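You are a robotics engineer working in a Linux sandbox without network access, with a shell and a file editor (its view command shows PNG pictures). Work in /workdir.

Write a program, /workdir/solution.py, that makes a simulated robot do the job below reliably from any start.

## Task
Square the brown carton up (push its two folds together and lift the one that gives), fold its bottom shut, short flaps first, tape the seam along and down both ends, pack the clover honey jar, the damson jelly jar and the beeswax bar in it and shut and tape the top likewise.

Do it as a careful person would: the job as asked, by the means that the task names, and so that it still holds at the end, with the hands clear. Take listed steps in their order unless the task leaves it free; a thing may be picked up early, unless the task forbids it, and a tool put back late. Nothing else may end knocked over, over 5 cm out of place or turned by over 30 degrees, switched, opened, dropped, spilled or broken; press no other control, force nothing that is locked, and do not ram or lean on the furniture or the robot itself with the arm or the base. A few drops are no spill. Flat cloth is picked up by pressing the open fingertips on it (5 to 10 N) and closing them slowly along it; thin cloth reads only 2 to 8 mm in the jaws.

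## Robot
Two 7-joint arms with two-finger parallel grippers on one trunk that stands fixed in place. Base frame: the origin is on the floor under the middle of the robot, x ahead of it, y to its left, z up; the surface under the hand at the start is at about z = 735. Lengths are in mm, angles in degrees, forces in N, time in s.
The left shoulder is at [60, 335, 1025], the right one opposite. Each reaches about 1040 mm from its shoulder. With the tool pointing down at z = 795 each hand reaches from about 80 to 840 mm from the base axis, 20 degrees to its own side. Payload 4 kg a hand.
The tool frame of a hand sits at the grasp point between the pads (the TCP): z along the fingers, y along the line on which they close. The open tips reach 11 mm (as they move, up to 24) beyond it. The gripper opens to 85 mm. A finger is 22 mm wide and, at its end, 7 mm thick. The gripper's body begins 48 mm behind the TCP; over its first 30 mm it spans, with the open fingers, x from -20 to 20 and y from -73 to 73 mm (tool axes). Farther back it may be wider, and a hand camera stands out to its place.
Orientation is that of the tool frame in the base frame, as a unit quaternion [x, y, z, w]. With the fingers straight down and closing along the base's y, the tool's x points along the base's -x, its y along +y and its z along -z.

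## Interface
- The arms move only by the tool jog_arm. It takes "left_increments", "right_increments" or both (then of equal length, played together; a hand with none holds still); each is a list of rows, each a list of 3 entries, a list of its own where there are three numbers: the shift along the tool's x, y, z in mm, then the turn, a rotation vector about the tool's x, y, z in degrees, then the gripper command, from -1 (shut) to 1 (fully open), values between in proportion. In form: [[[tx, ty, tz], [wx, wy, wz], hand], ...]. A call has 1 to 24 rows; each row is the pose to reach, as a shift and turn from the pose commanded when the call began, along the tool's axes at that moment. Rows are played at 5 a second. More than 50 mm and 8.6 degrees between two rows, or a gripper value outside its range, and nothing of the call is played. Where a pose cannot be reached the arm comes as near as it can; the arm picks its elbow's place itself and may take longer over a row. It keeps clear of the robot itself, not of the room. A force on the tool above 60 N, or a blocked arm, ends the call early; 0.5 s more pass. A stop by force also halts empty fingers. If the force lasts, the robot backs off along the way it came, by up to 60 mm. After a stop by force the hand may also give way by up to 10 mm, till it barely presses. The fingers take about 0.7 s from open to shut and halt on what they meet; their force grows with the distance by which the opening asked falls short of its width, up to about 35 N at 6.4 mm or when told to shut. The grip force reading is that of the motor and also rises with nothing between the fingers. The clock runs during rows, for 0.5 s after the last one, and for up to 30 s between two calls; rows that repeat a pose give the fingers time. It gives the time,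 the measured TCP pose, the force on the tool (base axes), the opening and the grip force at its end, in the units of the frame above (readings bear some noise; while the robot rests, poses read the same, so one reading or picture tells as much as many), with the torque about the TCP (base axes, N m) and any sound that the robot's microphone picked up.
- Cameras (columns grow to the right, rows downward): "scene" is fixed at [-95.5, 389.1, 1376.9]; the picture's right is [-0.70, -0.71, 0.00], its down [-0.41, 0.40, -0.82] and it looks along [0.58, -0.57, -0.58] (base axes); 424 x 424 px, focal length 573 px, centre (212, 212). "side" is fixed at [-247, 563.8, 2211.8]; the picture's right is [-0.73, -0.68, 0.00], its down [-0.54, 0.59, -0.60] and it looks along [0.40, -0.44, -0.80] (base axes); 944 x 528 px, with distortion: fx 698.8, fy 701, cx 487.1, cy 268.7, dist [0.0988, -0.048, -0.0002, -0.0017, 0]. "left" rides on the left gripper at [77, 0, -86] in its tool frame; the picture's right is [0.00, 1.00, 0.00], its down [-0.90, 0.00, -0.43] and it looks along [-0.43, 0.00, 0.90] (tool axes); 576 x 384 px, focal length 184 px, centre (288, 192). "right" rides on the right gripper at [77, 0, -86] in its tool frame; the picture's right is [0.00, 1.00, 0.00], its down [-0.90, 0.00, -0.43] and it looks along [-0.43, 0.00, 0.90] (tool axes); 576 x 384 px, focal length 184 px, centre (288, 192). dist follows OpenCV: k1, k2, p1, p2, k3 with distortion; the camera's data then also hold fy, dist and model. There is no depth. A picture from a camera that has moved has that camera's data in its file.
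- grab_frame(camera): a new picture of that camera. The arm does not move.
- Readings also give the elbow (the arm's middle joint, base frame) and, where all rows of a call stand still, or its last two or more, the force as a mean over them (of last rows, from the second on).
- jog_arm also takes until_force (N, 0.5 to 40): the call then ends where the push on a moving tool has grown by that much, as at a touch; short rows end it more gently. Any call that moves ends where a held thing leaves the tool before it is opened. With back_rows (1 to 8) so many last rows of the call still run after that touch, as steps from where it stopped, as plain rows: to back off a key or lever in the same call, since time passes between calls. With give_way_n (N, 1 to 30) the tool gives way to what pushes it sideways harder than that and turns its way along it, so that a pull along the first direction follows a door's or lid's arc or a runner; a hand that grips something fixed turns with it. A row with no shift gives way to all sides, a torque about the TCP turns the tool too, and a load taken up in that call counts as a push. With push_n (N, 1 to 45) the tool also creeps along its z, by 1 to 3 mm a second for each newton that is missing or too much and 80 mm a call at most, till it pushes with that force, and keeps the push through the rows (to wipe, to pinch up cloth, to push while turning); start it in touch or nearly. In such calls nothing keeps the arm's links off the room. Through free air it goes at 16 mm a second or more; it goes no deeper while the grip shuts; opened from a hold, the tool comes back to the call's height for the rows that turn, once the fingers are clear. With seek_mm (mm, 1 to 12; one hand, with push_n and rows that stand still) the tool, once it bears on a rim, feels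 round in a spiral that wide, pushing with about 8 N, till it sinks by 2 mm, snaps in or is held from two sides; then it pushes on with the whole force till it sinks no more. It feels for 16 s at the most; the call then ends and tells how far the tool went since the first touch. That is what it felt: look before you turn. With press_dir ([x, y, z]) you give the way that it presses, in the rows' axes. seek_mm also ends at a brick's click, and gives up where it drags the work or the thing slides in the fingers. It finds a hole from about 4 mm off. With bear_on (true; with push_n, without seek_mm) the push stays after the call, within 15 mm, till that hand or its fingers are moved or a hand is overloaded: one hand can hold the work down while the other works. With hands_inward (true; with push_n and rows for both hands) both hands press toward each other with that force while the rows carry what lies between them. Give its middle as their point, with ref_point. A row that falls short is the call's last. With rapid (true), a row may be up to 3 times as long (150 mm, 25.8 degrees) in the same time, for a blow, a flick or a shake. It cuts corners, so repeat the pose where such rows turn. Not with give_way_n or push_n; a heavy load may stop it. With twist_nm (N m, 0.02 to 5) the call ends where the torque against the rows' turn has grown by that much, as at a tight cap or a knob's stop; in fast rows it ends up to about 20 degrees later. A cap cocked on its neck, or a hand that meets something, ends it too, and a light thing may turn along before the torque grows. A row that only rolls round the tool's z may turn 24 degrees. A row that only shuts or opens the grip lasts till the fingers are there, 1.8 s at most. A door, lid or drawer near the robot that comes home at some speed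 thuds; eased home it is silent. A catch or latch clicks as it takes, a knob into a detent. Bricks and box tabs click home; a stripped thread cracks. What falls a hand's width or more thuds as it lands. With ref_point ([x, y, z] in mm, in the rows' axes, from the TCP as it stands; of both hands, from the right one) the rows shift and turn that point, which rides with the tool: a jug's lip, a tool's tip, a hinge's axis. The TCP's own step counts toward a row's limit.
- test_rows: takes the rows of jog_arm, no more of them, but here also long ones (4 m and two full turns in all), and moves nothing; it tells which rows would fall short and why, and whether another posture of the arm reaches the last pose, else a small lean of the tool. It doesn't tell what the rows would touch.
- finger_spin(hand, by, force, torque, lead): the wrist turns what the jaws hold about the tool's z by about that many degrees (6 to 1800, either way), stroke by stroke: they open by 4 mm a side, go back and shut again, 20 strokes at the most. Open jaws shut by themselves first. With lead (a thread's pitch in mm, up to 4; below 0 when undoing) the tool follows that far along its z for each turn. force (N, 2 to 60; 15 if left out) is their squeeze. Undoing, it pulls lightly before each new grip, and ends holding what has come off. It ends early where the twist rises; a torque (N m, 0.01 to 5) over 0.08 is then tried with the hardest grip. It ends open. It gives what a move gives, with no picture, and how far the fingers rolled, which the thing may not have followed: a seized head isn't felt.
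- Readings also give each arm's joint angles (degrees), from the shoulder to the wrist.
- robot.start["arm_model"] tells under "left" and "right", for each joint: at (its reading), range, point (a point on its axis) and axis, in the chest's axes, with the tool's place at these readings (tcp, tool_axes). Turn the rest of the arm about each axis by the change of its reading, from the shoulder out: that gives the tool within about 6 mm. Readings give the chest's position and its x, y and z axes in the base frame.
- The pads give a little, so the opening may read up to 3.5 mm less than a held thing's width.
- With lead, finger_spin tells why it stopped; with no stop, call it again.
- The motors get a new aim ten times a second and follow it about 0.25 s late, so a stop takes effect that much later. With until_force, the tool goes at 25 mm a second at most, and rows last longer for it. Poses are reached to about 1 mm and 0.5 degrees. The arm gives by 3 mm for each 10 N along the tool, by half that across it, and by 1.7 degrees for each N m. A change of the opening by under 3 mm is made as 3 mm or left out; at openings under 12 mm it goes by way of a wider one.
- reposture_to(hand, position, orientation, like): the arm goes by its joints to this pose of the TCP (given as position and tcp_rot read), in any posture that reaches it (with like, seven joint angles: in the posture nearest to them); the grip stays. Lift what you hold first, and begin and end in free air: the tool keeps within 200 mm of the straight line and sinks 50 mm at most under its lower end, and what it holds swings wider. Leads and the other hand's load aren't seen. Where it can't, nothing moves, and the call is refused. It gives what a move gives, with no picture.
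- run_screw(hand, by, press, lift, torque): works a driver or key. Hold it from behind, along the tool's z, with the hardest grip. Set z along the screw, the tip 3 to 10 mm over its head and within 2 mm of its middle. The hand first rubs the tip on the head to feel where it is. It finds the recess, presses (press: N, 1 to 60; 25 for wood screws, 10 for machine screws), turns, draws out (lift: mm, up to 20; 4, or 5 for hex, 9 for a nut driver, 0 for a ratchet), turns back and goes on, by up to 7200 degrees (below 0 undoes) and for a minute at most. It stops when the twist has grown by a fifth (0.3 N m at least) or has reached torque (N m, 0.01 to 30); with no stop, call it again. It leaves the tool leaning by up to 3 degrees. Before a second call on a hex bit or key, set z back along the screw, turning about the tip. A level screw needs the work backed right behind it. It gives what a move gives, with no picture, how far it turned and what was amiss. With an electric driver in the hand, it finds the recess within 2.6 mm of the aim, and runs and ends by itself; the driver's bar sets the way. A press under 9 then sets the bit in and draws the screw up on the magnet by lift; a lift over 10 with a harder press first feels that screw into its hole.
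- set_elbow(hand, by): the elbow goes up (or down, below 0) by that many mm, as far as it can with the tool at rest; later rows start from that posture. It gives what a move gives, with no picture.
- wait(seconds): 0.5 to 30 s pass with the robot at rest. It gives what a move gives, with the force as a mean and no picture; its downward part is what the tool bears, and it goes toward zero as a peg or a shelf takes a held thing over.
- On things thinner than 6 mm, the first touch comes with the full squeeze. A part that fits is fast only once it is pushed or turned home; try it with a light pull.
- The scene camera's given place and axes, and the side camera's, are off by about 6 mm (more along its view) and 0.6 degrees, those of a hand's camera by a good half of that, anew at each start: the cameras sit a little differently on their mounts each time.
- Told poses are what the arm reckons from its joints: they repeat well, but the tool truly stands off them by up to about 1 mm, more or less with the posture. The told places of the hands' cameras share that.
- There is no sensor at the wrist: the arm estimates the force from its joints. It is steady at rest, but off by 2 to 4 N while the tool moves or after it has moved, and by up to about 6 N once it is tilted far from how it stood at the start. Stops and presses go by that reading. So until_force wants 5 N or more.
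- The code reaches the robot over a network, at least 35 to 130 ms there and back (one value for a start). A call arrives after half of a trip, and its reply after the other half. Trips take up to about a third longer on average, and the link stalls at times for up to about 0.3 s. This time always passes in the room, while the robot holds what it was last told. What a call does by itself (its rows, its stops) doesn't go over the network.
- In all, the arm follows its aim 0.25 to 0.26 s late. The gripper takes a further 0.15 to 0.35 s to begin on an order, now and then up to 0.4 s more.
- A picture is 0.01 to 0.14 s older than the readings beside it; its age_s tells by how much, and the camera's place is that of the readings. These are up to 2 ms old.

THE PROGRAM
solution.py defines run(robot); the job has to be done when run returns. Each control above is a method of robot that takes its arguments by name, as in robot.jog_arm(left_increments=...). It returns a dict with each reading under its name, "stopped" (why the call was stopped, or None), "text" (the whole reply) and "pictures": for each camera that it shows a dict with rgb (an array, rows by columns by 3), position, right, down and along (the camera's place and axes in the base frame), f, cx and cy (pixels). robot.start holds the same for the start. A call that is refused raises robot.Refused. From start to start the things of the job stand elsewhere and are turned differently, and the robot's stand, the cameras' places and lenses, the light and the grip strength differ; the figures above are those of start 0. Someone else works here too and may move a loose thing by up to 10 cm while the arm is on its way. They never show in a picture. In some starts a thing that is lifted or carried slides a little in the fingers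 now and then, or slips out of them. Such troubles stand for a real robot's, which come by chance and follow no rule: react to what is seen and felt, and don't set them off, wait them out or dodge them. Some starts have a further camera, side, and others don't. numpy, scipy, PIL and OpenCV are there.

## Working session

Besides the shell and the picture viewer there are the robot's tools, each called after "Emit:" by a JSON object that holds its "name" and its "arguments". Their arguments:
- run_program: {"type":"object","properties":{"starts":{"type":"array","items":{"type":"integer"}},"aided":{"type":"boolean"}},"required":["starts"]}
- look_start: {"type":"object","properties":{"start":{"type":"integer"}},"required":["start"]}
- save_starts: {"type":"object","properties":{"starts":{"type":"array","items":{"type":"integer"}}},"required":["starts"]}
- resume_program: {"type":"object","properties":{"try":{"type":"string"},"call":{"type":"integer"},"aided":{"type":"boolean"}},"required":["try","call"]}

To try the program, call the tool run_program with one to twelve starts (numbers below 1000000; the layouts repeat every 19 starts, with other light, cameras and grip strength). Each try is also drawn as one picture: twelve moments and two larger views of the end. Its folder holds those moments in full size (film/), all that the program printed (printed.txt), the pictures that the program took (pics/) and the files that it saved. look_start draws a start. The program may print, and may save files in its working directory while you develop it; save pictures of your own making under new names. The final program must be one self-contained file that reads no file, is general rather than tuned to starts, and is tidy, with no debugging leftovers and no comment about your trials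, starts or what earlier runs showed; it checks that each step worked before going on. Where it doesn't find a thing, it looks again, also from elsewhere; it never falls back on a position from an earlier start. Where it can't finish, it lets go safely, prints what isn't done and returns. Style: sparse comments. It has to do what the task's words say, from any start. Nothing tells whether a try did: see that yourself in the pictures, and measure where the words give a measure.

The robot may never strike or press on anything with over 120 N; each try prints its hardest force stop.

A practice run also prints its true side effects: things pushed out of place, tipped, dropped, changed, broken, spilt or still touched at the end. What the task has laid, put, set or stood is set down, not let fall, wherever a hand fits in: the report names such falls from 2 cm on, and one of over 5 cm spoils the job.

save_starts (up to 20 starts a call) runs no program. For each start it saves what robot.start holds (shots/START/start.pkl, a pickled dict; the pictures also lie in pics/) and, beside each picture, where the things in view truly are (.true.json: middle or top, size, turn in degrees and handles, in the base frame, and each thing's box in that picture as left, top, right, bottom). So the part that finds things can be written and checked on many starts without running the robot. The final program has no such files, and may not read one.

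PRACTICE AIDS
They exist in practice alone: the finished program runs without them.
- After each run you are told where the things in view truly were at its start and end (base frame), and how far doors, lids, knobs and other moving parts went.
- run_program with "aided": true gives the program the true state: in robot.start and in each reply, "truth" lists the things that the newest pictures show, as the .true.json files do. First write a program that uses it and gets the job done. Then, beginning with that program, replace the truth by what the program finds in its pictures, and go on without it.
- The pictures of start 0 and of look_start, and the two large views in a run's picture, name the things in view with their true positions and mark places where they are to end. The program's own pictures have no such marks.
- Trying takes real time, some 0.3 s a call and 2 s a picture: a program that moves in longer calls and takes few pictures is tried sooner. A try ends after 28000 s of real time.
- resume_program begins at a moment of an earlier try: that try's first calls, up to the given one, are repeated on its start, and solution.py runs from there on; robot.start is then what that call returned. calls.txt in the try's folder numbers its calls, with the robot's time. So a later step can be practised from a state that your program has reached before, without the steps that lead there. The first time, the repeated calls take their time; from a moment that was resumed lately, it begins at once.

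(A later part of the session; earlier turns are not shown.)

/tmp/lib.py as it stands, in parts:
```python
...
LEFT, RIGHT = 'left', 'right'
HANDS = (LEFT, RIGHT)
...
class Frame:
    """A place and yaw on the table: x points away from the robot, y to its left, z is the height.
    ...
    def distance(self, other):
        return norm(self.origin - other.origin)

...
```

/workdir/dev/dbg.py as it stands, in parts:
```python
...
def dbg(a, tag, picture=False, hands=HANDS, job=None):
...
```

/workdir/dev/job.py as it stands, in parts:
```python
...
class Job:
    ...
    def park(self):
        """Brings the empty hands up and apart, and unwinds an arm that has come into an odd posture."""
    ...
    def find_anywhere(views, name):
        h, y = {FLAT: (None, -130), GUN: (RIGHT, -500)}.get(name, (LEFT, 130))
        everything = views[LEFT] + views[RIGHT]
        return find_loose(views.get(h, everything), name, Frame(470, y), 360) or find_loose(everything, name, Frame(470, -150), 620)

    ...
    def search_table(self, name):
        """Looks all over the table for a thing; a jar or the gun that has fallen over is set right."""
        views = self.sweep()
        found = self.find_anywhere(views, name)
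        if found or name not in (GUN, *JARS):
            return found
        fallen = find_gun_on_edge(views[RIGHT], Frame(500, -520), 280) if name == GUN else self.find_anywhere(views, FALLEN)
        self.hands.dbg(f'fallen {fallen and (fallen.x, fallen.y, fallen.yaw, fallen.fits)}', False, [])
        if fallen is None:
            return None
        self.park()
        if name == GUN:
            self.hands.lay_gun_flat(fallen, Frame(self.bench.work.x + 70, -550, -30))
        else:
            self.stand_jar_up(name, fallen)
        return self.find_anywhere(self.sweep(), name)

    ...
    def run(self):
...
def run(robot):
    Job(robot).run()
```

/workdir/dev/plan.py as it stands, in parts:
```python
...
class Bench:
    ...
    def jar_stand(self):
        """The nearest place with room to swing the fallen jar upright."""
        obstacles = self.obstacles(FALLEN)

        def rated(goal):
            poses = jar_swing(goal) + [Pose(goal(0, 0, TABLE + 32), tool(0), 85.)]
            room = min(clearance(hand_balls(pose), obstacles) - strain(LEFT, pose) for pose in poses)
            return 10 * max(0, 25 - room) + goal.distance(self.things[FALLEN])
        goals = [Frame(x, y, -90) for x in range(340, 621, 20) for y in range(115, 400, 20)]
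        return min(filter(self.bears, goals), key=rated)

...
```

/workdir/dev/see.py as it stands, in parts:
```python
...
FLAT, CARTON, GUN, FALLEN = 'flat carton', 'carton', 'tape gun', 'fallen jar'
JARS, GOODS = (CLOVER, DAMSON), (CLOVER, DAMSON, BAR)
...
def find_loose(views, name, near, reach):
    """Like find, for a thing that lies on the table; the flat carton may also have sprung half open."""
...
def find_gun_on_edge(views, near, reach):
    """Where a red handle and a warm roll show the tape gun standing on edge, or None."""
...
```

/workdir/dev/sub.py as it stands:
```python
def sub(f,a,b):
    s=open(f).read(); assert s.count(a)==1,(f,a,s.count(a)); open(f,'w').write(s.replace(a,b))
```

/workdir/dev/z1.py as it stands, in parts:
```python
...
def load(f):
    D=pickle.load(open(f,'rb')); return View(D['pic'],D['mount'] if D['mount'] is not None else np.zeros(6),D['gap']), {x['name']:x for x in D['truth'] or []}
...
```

Emit:
{"name": "run_program", "arguments": {"starts": [1,2,8,12,17], "aided": true}}

```text
start 1: the program ran to its end; ended at 652 s after 381 calls; force stops 0; side effects: porch honey was dropped, not set down; porch jelly was dropped, not set down; clover honey jar was let fall 7 cm into its place; damson jelly jar was let fall 7 cm into its place; picture: runs/070_start1/film.png
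truly, at the start (base frame, mm): brown carton middle [350.0, 59.0, 737.0], turned -59.0 degrees; clover honey jar middle [514.0, 164.0, 768.0], turned -23.0 degrees; brown carton inside top [311.0, 36.0, 813.0], turned -59.0 degrees; damson jelly jar middle [458.0, 269.0, 768.0], turned 63.0 degrees; beeswax bar middle [298.0, 303.0, 747.0], turned 15.0 degrees; brown carton back wall middle [427.0, -70.0, 746.0], turned to 178.0 degrees (shut 90.0, open 0.0); brown carton back top flap middle [503.0, -24.0, 746.0], turned to 0.0 degrees (shut 90.0, open 0.0); brown carton back bottom flap middle [351.0, -116.0, 746.0], turned to 0.0 degrees (shut 90.0, open 0.0); brown carton right bottom flap middle [372.0, -144.0, 739.0], turned to -0.0 degrees (shut 90.0, open 0.0); brown carton front top flap middle [426.0, 104.0, 737.0], turned to 0.0 degrees (shut 90.0, open 0.0); carton leaflet middle [736.0, -140.0, 868.0], turned -97.0 degrees; brown carton left wall middle [331.0, 89.0, 743.0], turned to 2.0 degrees (shut 90.0, open 0.0); brown carton left top flap middle [404.0, 133.0, 743.0], turned to 0.0 degrees (shut 90.0, open 0.0); brown carton front bottom flap middle [273.0, 13.0, 737.0], turned to 0.0 degrees (shut 90.0, open 0.0); brown carton left bottom flap middle [259.0, 45.0, 743.0], turned to 0.0 degrees (shut 90.0, open 0.0)
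truly, at the end (base frame, mm): clover honey jar middle [589.0, 182.0, 768.0], turned -97.0 degrees; brown carton inside top [311.0, 36.0, 813.0], turned -59.0 degrees; damson jelly jar middle [501.0, 283.0, 768.0], turned 25.0 degrees; beeswax bar middle [298.0, 303.0, 747.0], turned 15.0 degrees; red tape gun middle [406.0, -431.0, 764.0], turned 19.0 degrees; brown carton left top flap middle [404.0, 133.0, 743.0], turned to 0.0 degrees (shut 90.0, open 0.0); brown carton front top flap middle [426.0, 104.0, 737.0], turned to 0.0 degrees (shut 90.0, open 0.0); brown carton back top flap middle [503.0, -24.0, 746.0], turned to 0.0 degrees (shut 90.0, open 0.0); brown carton right top flap middle [518.0, -56.0, 739.0], turned to -0.0 degrees (shut 90.0, open 0.0); brown carton left wall middle [331.0, 89.0, 743.0], turned to 2.0 degrees (shut 90.0, open 0.0); brown carton back wall middle [427.0, -70.0, 746.0], turned to 178.0 degrees (shut 90.0, open 0.0); carton leaflet middle [736.0, -140.0, 868.0], turned -97.0 degrees; brown carton right wall middle [445.0, -100.0, 739.0], turned to 2.0 degrees (shut 90.0, open 0.0); brown carton left bottom flap middle [259.0, 45.0, 743.0], turned to 0.0 degrees (shut 90.0, open 0.0); brown carton front bottom flap middle [273.0, 13.0, 737.0], turned to 0.0 degrees (shut 90.0, open 0.0); brown carton right bottom flap middle [372.0, -144.0, 739.0], turned to -0.0 degrees (shut 90.0, open 0.0)
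truly, parts that move: brown carton back wall turns from 90 (shut) to 0 (open) degrees: 178 at the start, 178 to 178 on the way, 178 at the end; brown carton back top flap turns from 90 (shut) to 0 (open) degrees: 0 at the start, 0 to 0 on the way, 0 at the end; brown carton back bottom flap turns from 90 (shut) to 0 (open) degrees: 0 at the start, 0 to 0 on the way, 0 at the end; brown carton right bottom flap turns from 90 (shut) to 0 (open) degrees: -0 at the start, -0 to -0 on the way, -0 at the end; brown carton front top flap turns from 90 (shut) to 0 (open) degrees: 0 at the start, 0 to 0 on the way, 0 at the end; brown carton left wall turns from 90 (shut) to 0 (open) degrees: 2 at the start, 2 to 2 on the way, 2 at the end; brown carton left top flap turns from 90 (shut) to 0 (open) degrees: 0 at the start, 0 to 0 on the way, 0 at the end; brown carton front bottom flap turns from 90 (shut) to 0 (open) degrees: 0 at the start, 0 to 0 on the way, 0 at the end
clover dropped ([507.0, 178.0, 762.0], 17.0, 90)
   then ([560.0, 182.0, 768.0], 134.0, 0) 561 182
damson dropped ([464.0, 255.0, 762.0], 19.0, 90)
   then ([479.0, 283.0, 768.0], 44.0, 0) 482 285
clover dropped ([551.0, 196.0, 762.0], -161.0, 90)
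   then ([589.0, 182.0, 768.0], -97.0, 0) 591 182
damson dropped ([485.0, 268.0, 762.0], 19.0, 90)
   then ([501.0, 283.0, 768.0], 25.0, 0) 503 284
real 825

start 2: the program ran to its end; ended at 669 s after 425 calls; force stops 0; side effects: porch honey was dropped, not set down; porch jelly was dropped, not set down; clover honey jar was let fall 6 cm into its place; damson jelly jar was let fall 7 cm into its place; picture: runs/070_start2/film.png
truly, at the start (base frame, mm): brown carton middle [393.0, -129.0, 737.0], turned -93.0 degrees; clover honey jar middle [236.0, -46.0, 768.0], turned 11.0 degrees; brown carton inside top [348.0, -126.0, 813.0], turned -93.0 degrees; damson jelly jar middle [311.0, 73.0, 768.0], turned 42.0 degrees; beeswax bar middle [600.0, 133.0, 747.0], turned 35.0 degrees; brown carton back top flap middle [473.0, -284.0, 746.0], turned to 0.0 degrees (shut 90.0, open 0.0); brown carton back wall middle [384.0, -279.0, 746.0], turned to 178.0 degrees (shut 90.0, open 0.0); carton leaflet middle [692.0, -204.0, 868.0], turned -105.0 degrees; brown carton right wall middle [382.0, -314.0, 739.0], turned to 2.0 degrees (shut 90.0, open 0.0); brown carton front top flap middle [481.0, -134.0, 737.0], turned to 0.0 degrees (shut 90.0, open 0.0); brown carton back bottom flap middle [296.0, -274.0, 746.0], turned to 0.0 degrees (shut 90.0, open 0.0); brown carton right bottom flap middle [297.0, -309.0, 739.0], turned to -0.0 degrees (shut 90.0, open 0.0); brown carton left top flap middle [479.0, -99.0, 743.0], turned to 0.0 degrees (shut 90.0, open 0.0); brown carton left wall middle [395.0, -94.0, 743.0], turned to 2.0 degrees (shut 90.0, open 0.0); brown carton front bottom flap middle [304.0, -124.0, 737.0], turned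 to 0.0 degrees (shut 90.0, open 0.0); brown carton left bottom flap middle [310.0, -89.0, 743.0], turned to 0.0 degrees (shut 90.0, open 0.0)
truly, at the end (base frame, mm): brown carton middle [393.0, -129.0, 737.0], turned -93.0 degrees; clover honey jar middle [520.0, 183.0, 768.0], turned -27.0 degrees; brown carton inside top [348.0, -126.0, 813.0], turned -93.0 degrees; damson jelly jar middle [379.0, 144.0, 768.0], turned 94.0 degrees; beeswax bar middle [600.0, 133.0, 747.0], turned 35.0 degrees; brown carton back top flap middle [473.0, -284.0, 746.0], turned to 0.0 degrees (shut 90.0, open 0.0); carton leaflet middle [692.0, -204.0, 868.0], turned -105.0 degrees; red tape gun middle [493.0, -567.0, 764.0], turned 4.0 degrees; brown carton right wall middle [382.0, -314.0, 739.0], turned to 2.0 degrees (shut 90.0, open 0.0); brown carton back wall middle [384.0, -279.0, 746.0], turned to 178.0 degrees (shut 90.0, open 0.0); brown carton left top flap middle [479.0, -99.0, 743.0], turned to 0.0 degrees (shut 90.0, open 0.0); brown carton right bottom flap middle [297.0, -309.0, 739.0], turned to -0.0 degrees (shut 90.0, open 0.0); brown carton back bottom flap middle [296.0, -274.0, 746.0], turned to 0.0 degrees (shut 90.0, open 0.0); brown carton front top flap middle [481.0, -134.0, 737.0], turned to 0.0 degrees (shut 90.0, open 0.0); brown carton left wall middle [395.0, -94.0, 743.0], turned to 2.0 degrees (shut 90.0, open 0.0); brown carton left bottom flap middle [310.0, -89.0, 743.0], turned to 0.0 degrees (shut 90.0, open 0.0)
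truly, parts that move: brown carton back top flap turns from 90 (shut) to 0 (open) degrees: 0 at the start, 0 to 0 on the way, 0 at the end; brown carton back wall turns from 90 (shut) to 0 (open) degrees: 178 at the start, 178 to 178 on the way, 178 at the end; brown carton right wall turns from 90 (shut) to 0 (open) degrees: 2 at the start, 2 to 2 on the way, 2 at the end; brown carton front top flap turns from 90 (shut) to 0 (open) degrees: 0 at the start, 0 to 0 on the way, 0 at the end; brown carton back bottom flap turns from 90 (shut) to 0 (open) degrees: 0 at the start, 0 to 0 on the way, 0 at the end; brown carton right bottom flap turns from 90 (shut) to 0 (open) degrees: -0 at the start, -0 to -0 on the way, -0 at the end; brown carton left top flap turns from 90 (shut) to 0 (open) degrees: 0 at the start, 0 to 0 on the way, 0 at the end; brown carton left wall turns from 90 (shut) to 0 (open) degrees: 2 at the start, 2 to 2 on the way, 2 at the end
clover dropped ([330.0, 288.0, 762.0], 20.0, 90)
   then ([526.0, 184.0, 768.0], 147.0, 0) 526 185
damson dropped ([398.0, 138.0, 762.0], -4.0, 90)
   then ([402.0, 144.0, 768.0], 45.0, 0) 401 146
clover dropped ([529.0, 203.0, 762.0], -170.0, 90)
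   then ([520.0, 183.0, 768.0], -27.0, 0) 521 185
damson dropped ([390.0, 140.0, 762.0], 144.0, 90)
   then ([379.0, 144.0, 768.0], 94.0, 0) 380 145
real 845

start 8: the program ran to its end; ended at 725 s after 447 calls; force stops 0; side effects: porch jelly was dropped, not set down; damson jelly jar was let fall 6 cm into its place; picture: runs/070_start8/film.png
truly, at the start (base frame, mm): brown carton middle [345.0, -27.0, 737.0], turned -76.0 degrees; clover honey jar middle [443.0, 163.0, 768.0], turned -12.0 degrees; brown carton inside top [302.0, -38.0, 813.0], turned -76.0 degrees; damson jelly jar middle [595.0, -20.0, 768.0], turned -171.0 degrees; beeswax bar middle [561.0, 97.0, 747.0], turned 168.0 degrees; brown carton back top flap middle [468.0, -151.0, 746.0], turned to 0.0 degrees (shut 90.0, open 0.0); brown carton back wall middle [382.0, -172.0, 746.0], turned to 178.0 degrees (shut 90.0, open 0.0); carton leaflet middle [748.0, -127.0, 868.0], turned -92.0 degrees; brown carton back bottom flap middle [295.0, -194.0, 746.0], turned to 0.0 degrees (shut 90.0, open 0.0); brown carton left top flap middle [419.0, 28.0, 743.0], turned to 0.0 degrees (shut 90.0, open 0.0); brown carton front top flap middle [431.0, -5.0, 737.0], turned to 0.0 degrees (shut 90.0, open 0.0); brown carton left wall middle [337.0, 7.0, 743.0], turned to 2.0 degrees (shut 90.0, open 0.0); brown carton left bottom flap middle [254.0, -13.0, 743.0], turned to 0.0 degrees (shut 90.0, open 0.0); brown carton front bottom flap middle [259.0, -48.0, 737.0], turned to 0.0 degrees (shut 90.0, open 0.0); red tape gun middle [568.0, -547.0, 764.0], turned 5.0 degrees
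truly, at the end (base frame, mm): brown carton middle [345.0, -27.0, 737.0], turned -76.0 degrees; clover honey jar middle [410.0, 181.0, 768.0], turned -77.0 degrees; brown carton inside top [302.0, -38.0, 813.0], turned -76.0 degrees; damson jelly jar middle [602.0, 164.0, 768.0], turned 100.0 degrees; beeswax bar middle [561.0, 96.0, 747.0], turned 167.0 degrees; red tape gun middle [568.0, -547.0, 764.0], turned 5.0 degrees; brown carton left top flap middle [419.0, 28.0, 743.0], turned to 0.0 degrees (shut 90.0, open 0.0); brown carton front top flap middle [431.0, -5.0, 737.0], turned to 0.0 degrees (shut 90.0, open 0.0); brown carton left wall middle [337.0, 7.0, 743.0], turned to 2.0 degrees (shut 90.0, open 0.0); brown carton back top flap middle [468.0, -151.0, 746.0], turned to 0.0 degrees (shut 90.0, open 0.0); brown carton back wall middle [382.0, -172.0, 746.0], turned to 178.0 degrees (shut 90.0, open 0.0); carton leaflet middle [748.0, -127.0, 868.0], turned -92.0 degrees; brown carton back bottom flap middle [295.0, -194.0, 746.0], turned to 0.0 degrees (shut 90.0, open 0.0); brown carton left bottom flap middle [254.0, -13.0, 743.0], turned to 0.0 degrees (shut 90.0, open 0.0)
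truly, parts that move: brown carton back top flap turns from 90 (shut) to 0 (open) degrees: 0 at the start, 0 to 0 on the way, 0 at the end; brown carton back wall turns from 90 (shut) to 0 (open) degrees: 178 at the start, 178 to 178 on the way, 178 at the end; brown carton back bottom flap turns from 90 (shut) to 0 (open) degrees: 0 at the start, 0 to 0 on the way, 0 at the end; brown carton left top flap turns from 90 (shut) to 0 (open) degrees: 0 at the start, 0 to 0 on the way, 0 at the end; brown carton front top flap turns from 90 (shut) to 0 (open) degrees: 0 at the start, 0 to 0 on the way, 0 at the end; brown carton left wall turns from 90 (shut) to 0 (open) degrees: 2 at the start, 2 to 2 on the way, 2 at the end; brown carton left bottom flap turns from 90 (shut) to 0 (open) degrees: 0 at the start, 0 to 0 on the way, 0 at the end; brown carton front bottom flap turns from 90 (shut) to 0 (open) degrees: 0 at the start, 0 to 0 on the way, 0 at the end
clover dropped ([437.0, 181.0, 762.0], 15.0, 90)
   then ([401.0, 181.0, 768.0], 154.0, 0) 400 180
damson dropped ([631.0, 201.0, 762.0], -160.0, 90)
   retry stopped in row 8 (left hand): the held thing left the tool; the commanded pose is now the measured one
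   then ([639.0, 206.0, 762.0], -164.0, 90) 639 199
clover dropped ([392.0, 191.0, 762.0], -160.0, 90)
   then ([410.0, 181.0, 768.0], -77.0, 0) 409 182
damson dropped ([609.0, 152.0, 762.0], -158.0, 90)
   then ([602.0, 164.0, 768.0], 100.0, 0) 601 164
real 911

start 12: the program ran to its end; ended at 848 s after 492 calls; force stops 0; side effects: porch honey was dropped, not set down; porch jelly was dropped, not set down; clover honey jar was let fall 7 cm into its place; damson jelly jar was let fall 7 cm into its place; picture: runs/070_start12/film.png
truly, at the start (base frame, mm): brown carton middle [343.0, 0.0, 737.0], turned -69.0 degrees; clover honey jar middle [313.0, 308.0, 768.0], turned 173.0 degrees; brown carton inside top [302.0, -17.0, 813.0], turned -69.0 degrees; damson jelly jar middle [414.0, 241.0, 768.0], turned -74.0 degrees; beeswax bar middle [520.0, 132.0, 747.0], turned 82.0 degrees; brown carton back top flap middle [480.0, -108.0, 746.0], turned to 0.0 degrees (shut 90.0, open 0.0); brown carton back wall middle [397.0, -140.0, 746.0], turned to 178.0 degrees (shut 90.0, open 0.0); carton leaflet middle [684.0, -97.0, 868.0], turned -92.0 degrees; brown carton front top flap middle [426.0, 31.0, 737.0], turned to 0.0 degrees (shut 90.0, open 0.0); brown carton back bottom flap middle [314.0, -172.0, 746.0], turned to 0.0 degrees (shut 90.0, open 0.0); brown carton left top flap middle [410.0, 63.0, 743.0], turned to 0.0 degrees (shut 90.0, open 0.0); brown carton left wall middle [331.0, 32.0, 743.0], turned to 2.0 degrees (shut 90.0, open 0.0); brown carton front bottom flap middle [261.0, -32.0, 737.0], turned to 0.0 degrees (shut 90.0, open 0.0); brown carton left bottom flap middle [252.0, 2.0, 743.0], turned to 0.0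 degrees (shut 90.0, open 0.0); red tape gun middle [508.0, -447.0, 764.0], turned 24.0 degrees
truly, at the end (base frame, mm): brown carton middle [343.0, 0.0, 737.0], turned -69.0 degrees; clover honey jar middle [495.0, 345.0, 768.0], turned 118.0 degrees; brown carton inside top [302.0, -17.0, 813.0], turned -69.0 degrees; damson jelly jar middle [375.0, 205.0, 768.0], turned -98.0 degrees; beeswax bar middle [520.0, 132.0, 747.0], turned 82.0 degrees; red tape gun middle [508.0, -447.0, 764.0], turned 24.0 degrees; brown carton left top flap middle [410.0, 63.0, 743.0], turned to 0.0 degrees (shut 90.0, open 0.0); brown carton left wall middle [331.0, 32.0, 743.0], turned to 2.0 degrees (shut 90.0, open 0.0); brown carton front top flap middle [426.0, 31.0, 737.0], turned to 0.0 degrees (shut 90.0, open 0.0); brown carton right top flap middle [489.0, -143.0, 739.0], turned to -0.0 degrees (shut 90.0, open 0.0); carton leaflet middle [684.0, -97.0, 868.0], turned -92.0 degrees; brown carton left bottom flap middle [252.0, 2.0, 743.0], turned to 0.0 degrees (shut 90.0, open 0.0); brown carton back wall middle [397.0, -140.0, 746.0], turned to 178.0 degrees (shut 90.0, open 0.0); brown carton back top flap middle [480.0, -108.0, 746.0], turned to 0.0 degrees (shut 90.0, open 0.0); brown carton back bottom flap middle [314.0, -172.0, 746.0], turned to 0.0 degrees (shut 90.0, open 0.0); brown carton front bottom flap middle [261.0, -32.0, 737.0], turned to 0.0 degrees (shut 90.0, open 0.0)
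truly, parts that move: brown carton back top flap turns from 90 (shut) to 0 (open) degrees: 0 at the start, 0 to 0 on the way, 0 at the end; brown carton back wall turns from 90 (shut) to 0 (open) degrees: 178 at the start, 178 to 178 on the way, 178 at the end; brown carton front top flap turns from 90 (shut) to 0 (open) degrees: 0 at the start, 0 to 0 on the way, 0 at the end; brown carton back bottom flap turns from 90 (shut) to 0 (open) degrees: 0 at the start, 0 to 0 on the way, 0 at the end; brown carton left top flap turns from 90 (shut) to 0 (open) degrees: 0 at the start, 0 to 0 on the way, 0 at the end; brown carton left wall turns from 90 (shut) to 0 (open) degrees: 2 at the start, 2 to 2 on the way, 2 at the end; brown carton front bottom flap turns from 90 (shut) to 0 (open) degrees: 0 at the start, 0 to 0 on the way, 0 at the end; brown carton left bottom flap turns from 90 (shut) to 0 (open) degrees: 0 at the start, 0 to 0 on the way, 0 at the end
clover dropped ([301.0, 317.0, 762.0], -160.0, 90)
   retry the left hand is out of reach
stop at clover honey jar the left hand is out of reach
   now ([301.0, 317.0, 762.0], -159.0, 90)
damson dropped ([419.0, 225.0, 762.0], 9.0, 90)
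   then ([378.0, 204.0, 768.0], -80.0, 0) 378 204
clover dropped ([492.0, 358.0, 762.0], 17.0, 90)
   then ([495.0, 345.0, 768.0], 118.0, 0) 496 346
damson dropped ([406.0, 222.0, 762.0], -158.0, 90)
   then ([375.0, 205.0, 768.0], -98.0, 0) 375 206
real 1089

start 17: the program ran to its end; ended at 608 s after 384 calls; force stops 0; side effects: porch honey was dropped, not set down; clover honey jar was let fall 7 cm into its place; picture: runs/070_start17/film.png
truly, at the start (base frame, mm): brown carton middle [612.0, -71.0, 737.0], turned -95.0 degrees; clover honey jar middle [412.0, 215.0, 768.0], turned -101.0 degrees; brown carton inside top [568.0, -67.0, 813.0], turned -95.0 degrees; damson jelly jar middle [498.0, 113.0, 768.0], turned 60.0 degrees; beeswax bar middle [643.0, 248.0, 747.0], turned 86.0 degrees; brown carton back bottom flap middle [510.0, -212.0, 746.0], turned to 0.0 degrees (shut 90.0, open 0.0); brown carton front bottom flap middle [524.0, -63.0, 737.0], turned to 0.0 degrees (shut 90.0, open 0.0); brown carton left bottom flap middle [531.0, -28.0, 743.0], turned to 0.0 degrees (shut 90.0, open 0.0); brown carton right bottom flap middle [511.0, -247.0, 739.0], turned to -0.0 degrees (shut 90.0, open 0.0); brown carton back wall middle [599.0, -220.0, 746.0], turned to 178.0 degrees (shut 90.0, open 0.0); brown carton left wall middle [615.0, -36.0, 743.0], turned to 2.0 degrees (shut 90.0, open 0.0); brown carton right wall middle [596.0, -255.0, 739.0], turned to 2.0 degrees (shut 90.0, open 0.0); brown carton back top flap middle [687.0, -228.0, 746.0], turned to 0.0 degrees (shut 90.0, open 0.0); brown carton left top flap middle [700.0, -43.0, 743.0], turned to 0.0 degrees (shut 90.0, open 0.0); brown carton front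 top flap middle [700.0, -79.0, 737.0], turned to 0.0 degrees (shut 90.0, open 0.0); brown carton right top flap middle [680.0, -263.0, 739.0], turned to -0.0 degrees (shut 90.0, open 0.0)
truly, at the end (base frame, mm): brown carton middle [612.0, -71.0, 737.0], turned -95.0 degrees; clover honey jar middle [400.0, 223.0, 768.0], turned -153.0 degrees; brown carton inside top [568.0, -67.0, 813.0], turned -95.0 degrees; damson jelly jar middle [560.0, 124.0, 768.0], turned 26.0 degrees; beeswax bar middle [643.0, 248.0, 747.0], turned 86.0 degrees; red tape gun middle [541.0, -433.0, 764.0], turned 13.0 degrees; brown carton right bottom flap middle [511.0, -247.0, 739.0], turned to -0.0 degrees (shut 90.0, open 0.0); brown carton right wall middle [596.0, -255.0, 739.0], turned to 2.0 degrees (shut 90.0, open 0.0); brown carton left bottom flap middle [531.0, -28.0, 743.0], turned to 0.0 degrees (shut 90.0, open 0.0); brown carton back bottom flap middle [510.0, -212.0, 746.0], turned to 0.0 degrees (shut 90.0, open 0.0); brown carton back wall middle [599.0, -220.0, 746.0], turned to 178.0 degrees (shut 90.0, open 0.0); brown carton left wall middle [615.0, -36.0, 743.0], turned to 2.0 degrees (shut 90.0, open 0.0); brown carton right top flap middle [680.0, -263.0, 739.0], turned to -0.0 degrees (shut 90.0, open 0.0); brown carton front bottom flap middle [524.0, -63.0, 737.0], turned to 0.0 degrees (shut 90.0, open 0.0); brown carton back top flap middle [687.0, -228.0, 746.0], turned to 0.0 degrees (shut 90.0, open 0.0); brown carton left top flap middle [700.0, -43.0, 743.0], turned to 0.0 degrees (shut 90.0, open 0.0)
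truly, parts that move: brown carton back bottom flap turns from 90 (shut) to 0 (open) degrees: 0 at the start, 0 to 0 on the way, 0 at the end; brown carton front bottom flap turns from 90 (shut) to 0 (open) degrees: 0 at the start, 0 to 0 on the way, 0 at the end; brown carton left bottom flap turns from 90 (shut) to 0 (open) degrees: 0 at the start, 0 to 0 on the way, 0 at the end; brown carton right bottom flap turns from 90 (shut) to 0 (open) degrees: -0 at the start, -0 to -0 on the way, -0 at the end; brown carton back wall turns from 90 (shut) to 0 (open) degrees: 178 at the start, 178 to 178 on the way, 178 at the end; brown carton left wall turns from 90 (shut) to 0 (open) degrees: 2 at the start, 2 to 2 on the way, 2 at the end; brown carton right wall turns from 90 (shut) to 0 (open) degrees: 2 at the start, 2 to 2 on the way, 2 at the end; brown carton back top flap turns from 90 (shut) to 0 (open) degrees: 0 at the start, 0 to 0 on the way, 0 at the end
clover dropped ([407.0, 232.0, 762.0], -163.0, 90)
   then ([402.0, 224.0, 768.0], 63.0, 0) 403 225
damson dropped ([503.0, 103.0, 762.0], 16.0, 90)
   then ([562.0, 122.0, 768.0], 43.0, 0) 563 124
clover dropped ([392.0, 241.0, 762.0], 20.0, 90)
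   then ([400.0, 223.0, 768.0], -153.0, 0) 402 225
damson dropped ([567.0, 108.0, 762.0], 16.0, 90)
   then ([560.0, 124.0, 768.0], 26.0, 0) 561 126
real 771
```

```bash
cd /workdir/runs; grep -vE "ST[0-9]|parked|^   r |^  File|^    " 070_start12/log.txt | grep -B9 -A2 "NOTE.*out of reach" | cut -c1-190 | head -16; echo; grep -vE "parked|^   r |^  File|^    " 070_start8/log.txt | grep -B8 -A16 "LOST" | cut -c1-130 | sed 's/ bbf.*//' | grep -v "find bee"
```

```text
[fallen (301.1978069696812, 320.38231396008797, 109.35360504496226, np.float64(1.0))] t=95.4 n=64
   l [ 469.4  130.4 1065.1] lag [-0.6  0.4  0.1] F [-0.5  0.7  0.3] T [-0.1 -0.2  0. ] 85.0 10 22 -25 77 9 83 56
   find damson jelly jar 413.1 241.6 -3.7 sk -0.0 fits 1.00 seen 1.00
   find beeswax bar 519.8 132.2 82.2 sk 0.0 fits 1.00 seen 1.00
   find fallen jar 301.2 317.3 110.2 sk 0.0 fits 1.00 seen 1.00
[again fallen jar 1.7 0.82 1.00] t=106.3 n=71
   l [300.7 317.3 867.2] lag [-0.5  0.   0.2] F [2.1 1.7 1.4] T [-0.2  0.2  0.2] 85.0 -24 25 -26 122 4 55 155
[gripped] t=115.3 n=74
   l [301.2 317.1 766.9] lag [-0.  -0.2 -0.1] F [0.8 0.8 0.5] T [0.1 0.  0.1] 65.9 -19 40 -21 126 12 36 150
   NOTE ['left hand out of reach, approached as far as the arm can: row 15 (row 15: joint 4 at its end (1 is at the shoulder); short by 1.0 mm and 5.0 degrees)']
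[trouble] t=127.9 n=76
   l [336.6 351.3 852.3] lag [0. 0. 0.] F [-0.3  1.8  0.4] T [-0.2  0.1 -0.1] 65.9 -66 40 -86 145 77 43 -60
--
[fallen (301.57459585839564, 320.503284798697, 109.28445919789765, np.float64(1.0))] t=178.7 n=106
   l [ 470.7  130.4 1065.1] lag [0.7 0.4 0.1] F [1.4 1.7 2.1] T [-0.1  0.2 -0.1] 85.0 9 22 -25 78 10 82 56
   find damson jelly jar 413.3 242.0 -0.5 sk -0.0 fits 1.00 seen 1.00

   find clover honey jar None
   find fallen jar 632.4 200.7 -71.5 sk 0.0 fits 1.00 seen 1.00
   ST43 btf=0 ftf=0 ltf=0 lw=2 | brown [345, -27, 737] -76 0 | clover [401, 181, 768] 154 0 | damson [631, 201, 762] -160 90 | bee
[again fallen jar 1.6 0.79 1.00] t=302.6 n=186
   l [632.1 200.3 867.6] lag [-0.3 -0.4  0.6] F [-1.5  1.9 -0.5] T [-0.3 -0.2 -0.1] 85.3 -3 51 -34 69 28 68 131
[gripped] t=311.4 n=189
   l [632.2 200.7 766.7] lag [-0.2  0.  -0.3] F [-0.6  0.8 -0.4] T [-0.1 -0.2  0.1] 66.3 -2 59 -31 73 31 57 128
   LOST 313.4 stopped in row 8 (left hand): th move go stand_jar_up
[trouble] t=313.4 n=190
   l [631.4 200.3 852.7] lag [0. 0. 0.] F [-1.   1.4  0.3] T [-0.2 -0.2 -0. ] 47.9 -3 52 -34 70 28 66 131
   ST44 btf=0 ftf=0 lbf=0 ltf=0 lw=2 | brown [345, -27, 737] -76 0 | clover [401, 181, 768] 154 0 | damson [639, 206, 762] -164 90
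<run_path>.Trouble: stopped in row 8 (left hand): the held thing left the tool; the commanded pose is now the measured one

   l [ 470.3  129.9 1065.3] lag [ 0.3 -0.1  0.3] F [-1.5  0.  -1.1] T [-0.1 -0.3 -0. ] 84.7 10 22 -25 77 9 82 56
   ST45 ftf=0 ltf=0 | brown [345, -27, 737] -76 0 | clover [401, 181, 768] 154 0 | damson [639, 206, 762] -164 90 | beeswax [561, 
   find clover honey jar 399.8 180.0 3.6 sk 0.0 fits 0.92 seen 1.00
   find damson jelly jar 639.4 198.9 1.1 sk 0.0 fits 0.89 seen 1.00
   l [ 470.4  130.1 1064.7] lag [ 0.4  0.1 -0.3] F [-0.1  0.5  1.9] T [-0.1 -0.1  0.1] 84.7 10 22 -24 78 9 82 56
   ST46 btf=0 fbf=0 ftf=0 lbf=0 ltf=0 lw=2 | brown [345, -27, 737] -76 0 | clover [401, 181, 768] 154 0 | damson [639, 206, 762] -
   find damson jelly jar None
   find clover honey jar 399.8 181.2 -3.2 sk 0.0 fits 0.88 seen 1.00
   ST47 fbf=0 ftf=0 lbf=0 ltf=0 lw=2 | brown [345, -27, 737] -76 0 | clover [401, 181, 768] 154 0 | damson [639, 206, 762] -164 90
```

```bash
cd /workdir/dev; python3 - <<'E'
from sub import sub
sub('plan.py',"for x in range(340, 621, 20) for y in range(115, 400, 20)]\n        return min(filter","for x in range(420, 621, 20) for y in range(115, 400, 20)]\n        return min(filter")
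sub('job.py','''        if found or name not in (GUN, *JARS):
            return found
        fallen = find_gun_on_edge(views[RIGHT], Frame(500, -520), 280) if name == GUN else self.find_anywhere(views, FALLEN)
        self.hands.dbg(f'fallen {fallen and (fallen.x, fallen.y, fallen.yaw, fallen.fits)}', False, [])
        if fallen is None:
            return None
        self.park()
''','''        fallen = self.find_anywhere(views, FALLEN) if name in JARS else None
        if name == GUN and found is None:
            fallen = find_gun_on_edge(views[RIGHT], Frame(500, -520), 280)
        self.hands.dbg(f'fallen {fallen and (fallen.x, fallen.y, fallen.yaw, fallen.fits)}', False, [])
        if fallen is None or found and (found.fits > fallen.fits or found.distance(fallen) > 40):
            return found
        self.park()
''')
E
cat core.py see.py plan.py hands.py > /tmp/lib.py; cat > z6.py <<'E'
from z1 import *
from multiprocessing import Pool
def anywhere(L,A,name): return find_loose(L,name,Frame(470,130),360) or find_loose(A,name,Frame(470,-150),620)
def one(run):
    fs=sorted(glob.glob(f'{run}/d*.pkl'))[:6]; V=[load(f) for f in fs]
    m={h:load(sorted(glob.glob(f'{run}/d*_{h}.pkl'))[4])[0].mount for h in HANDS}
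    for (v,_),f in zip(V,fs): v.mount=m[f[:-4].split('_')[-1]]
    A=[v for v,_ in V]; t=time.time(); r=anywhere(A[::2],A,FALLEN); t=time.time()-t
    u=[anywhere(A[::2],A,n) for n in GOODS]
    return run[-11:],r and (round(r.x),round(r.y),round(r.fits,2),round(r.seen,2)),'%.0fs'%t,[x and round(x.fits,2) for x in u]
for o in Pool(8).map(one,sorted(glob.glob('/workdir/runs/06[57]_start*'))+['/workdir/runs/069_start15']): print(*o)
E
python3 z6.py | sed 's/np.float64//g'
```

```text
065_start39 None 8s [(0.79), (0.99), (1.0)]
065_start40 None 9s [(0.77), (0.99), (1.0)]
065_start41 None 8s [(0.86), (1.0), (1.0)]
065_start42 None 8s [(0.98), (1.0), (1.0)]
065_start43 None 7s [(0.9), (1.0), (0.97)]
065_start44 None 7s [(0.86), (0.94), (0.99)]
065_start45 None 8s [(0.82), (1.0), (1.0)]
065_start46 None 8s [(0.78), (0.96), (1.0)]
065_start47 None 8s [(0.8), (0.99), (1.0)]
065_start48 None 6s [(0.81), (0.99), (0.96)]
065_start49 None 9s [(0.98), (0.96), (1.0)]
065_start50 None 9s [(1.0), (0.97), (1.0)]
067_start51 None 7s [(0.91), (0.97), (0.99)]
067_start52 None 7s [(0.79), (1.0), (0.97)]
067_start53 None 8s [(0.93), (0.93), (1.0)]
067_start54 None 7s [(0.84), (0.99), (1.0)]
067_start55 None 6s [(0.88), (0.94), (1.0)]
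067_start56 None 7s [(0.86), (0.93), (1.0)]
067_start57 None 7s [(0.87), (0.99), (0.98)]
067_start58 None 6s [(0.83), (0.99), (0.99)]
067_start59 None 7s [(0.79), (0.98), (1.0)]
067_start60 None 8s [(0.88), (1.0), (1.0)]
067_start61 None 7s [(0.96), (1.0), (1.0)]
067_start66 None 7s [(0.78), (1.0), (1.0)]
069_start15 None 4s [(0.88), (1.0), (0.97)]
```

```bash
cd /workdir; ls; ls dev; cat dev/res.sh; cat dev/mk.sh; wc -l dev/core.py dev/see.py dev/plan.py dev/hands.py dev/job.py dev/dbg.py
```

```text
__pycache__
dev
dev_bak_061
dev_bak_068
pics
runs
shots
sol055.py
solution.py
start0
v
bak048
core.py
core_old.py
crop.py
dbg.py
e1.py
e10.py
e11.py
e12.py
e13.py
e14.py
e15.py
e16.py
e17.py
e18.py
e19.py
e2.py
e2b.py
e3.py
e3b.py
e4.py
e5.py
e6.py
e7.py
e8.py
e9.py
ex.py
hands.py
hook.py
hook_dropjob.py
hook_drops.py
hook_inhand.py
hook_topple.py
job.py
job_old.py
kin.py
kinlib.py
lg.sh
lib0.py
mk.sh
mont.py
mounts.pkl
plan.py
r1.py
r2.py
r3.py
r4.py
r5.py
r6.py
r7.py
res.sh
s1.py
see.py
sm.sh
sub.py
t1.py
t10.py
t11.py
t12.py
t2.py
t3.py
t4.py
t5.py
t6.py
t7.py
t8.py
t9.py
tl.sh
u0.py
u1.py
u2.py
u3.py
u3b.py
u4.py
u5.py
u6.py
u7.py
u8.py
u9.py
vt.py
w1.py
w2.py
w3.py
w4.py
w5.py
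w6.py
w7.py
x1.py
x10.py
x2.py
x3.py
x4.py
x5.py
x6.py
x7.py
x8.py
x9.py
y1.py
y2.py
y3.py
y4.py
y5.py
y6.py
z1.py
z2.py
z3.py
z4.py
z5.py
z6.py
#!/bin/bash
# res.sh RUN STEP STOP : build for resuming
cd /workdir/dev; ./mk.sh core.py see.py plan.py hands.py job.py dbg.py
if [ -n "$1" ]; then sed -i "s/^RESUME, STOP = .*/RESUME, STOP = ('$1*', $2), ${3:-None}/" ../solution.py; grep -h "STEP.*#$2\]" ../runs/$1*/log.txt; fi
#!/bin/bash
cd /workdir/dev; cat "$@" > /workdir/solution.py; python -m py_compile /workdir/solution.py
  291 dev/core.py
  406 dev/see.py
  188 dev/plan.py
  324 dev/hands.py
  477 dev/job.py
  102 dev/dbg.py
 1788 total
```

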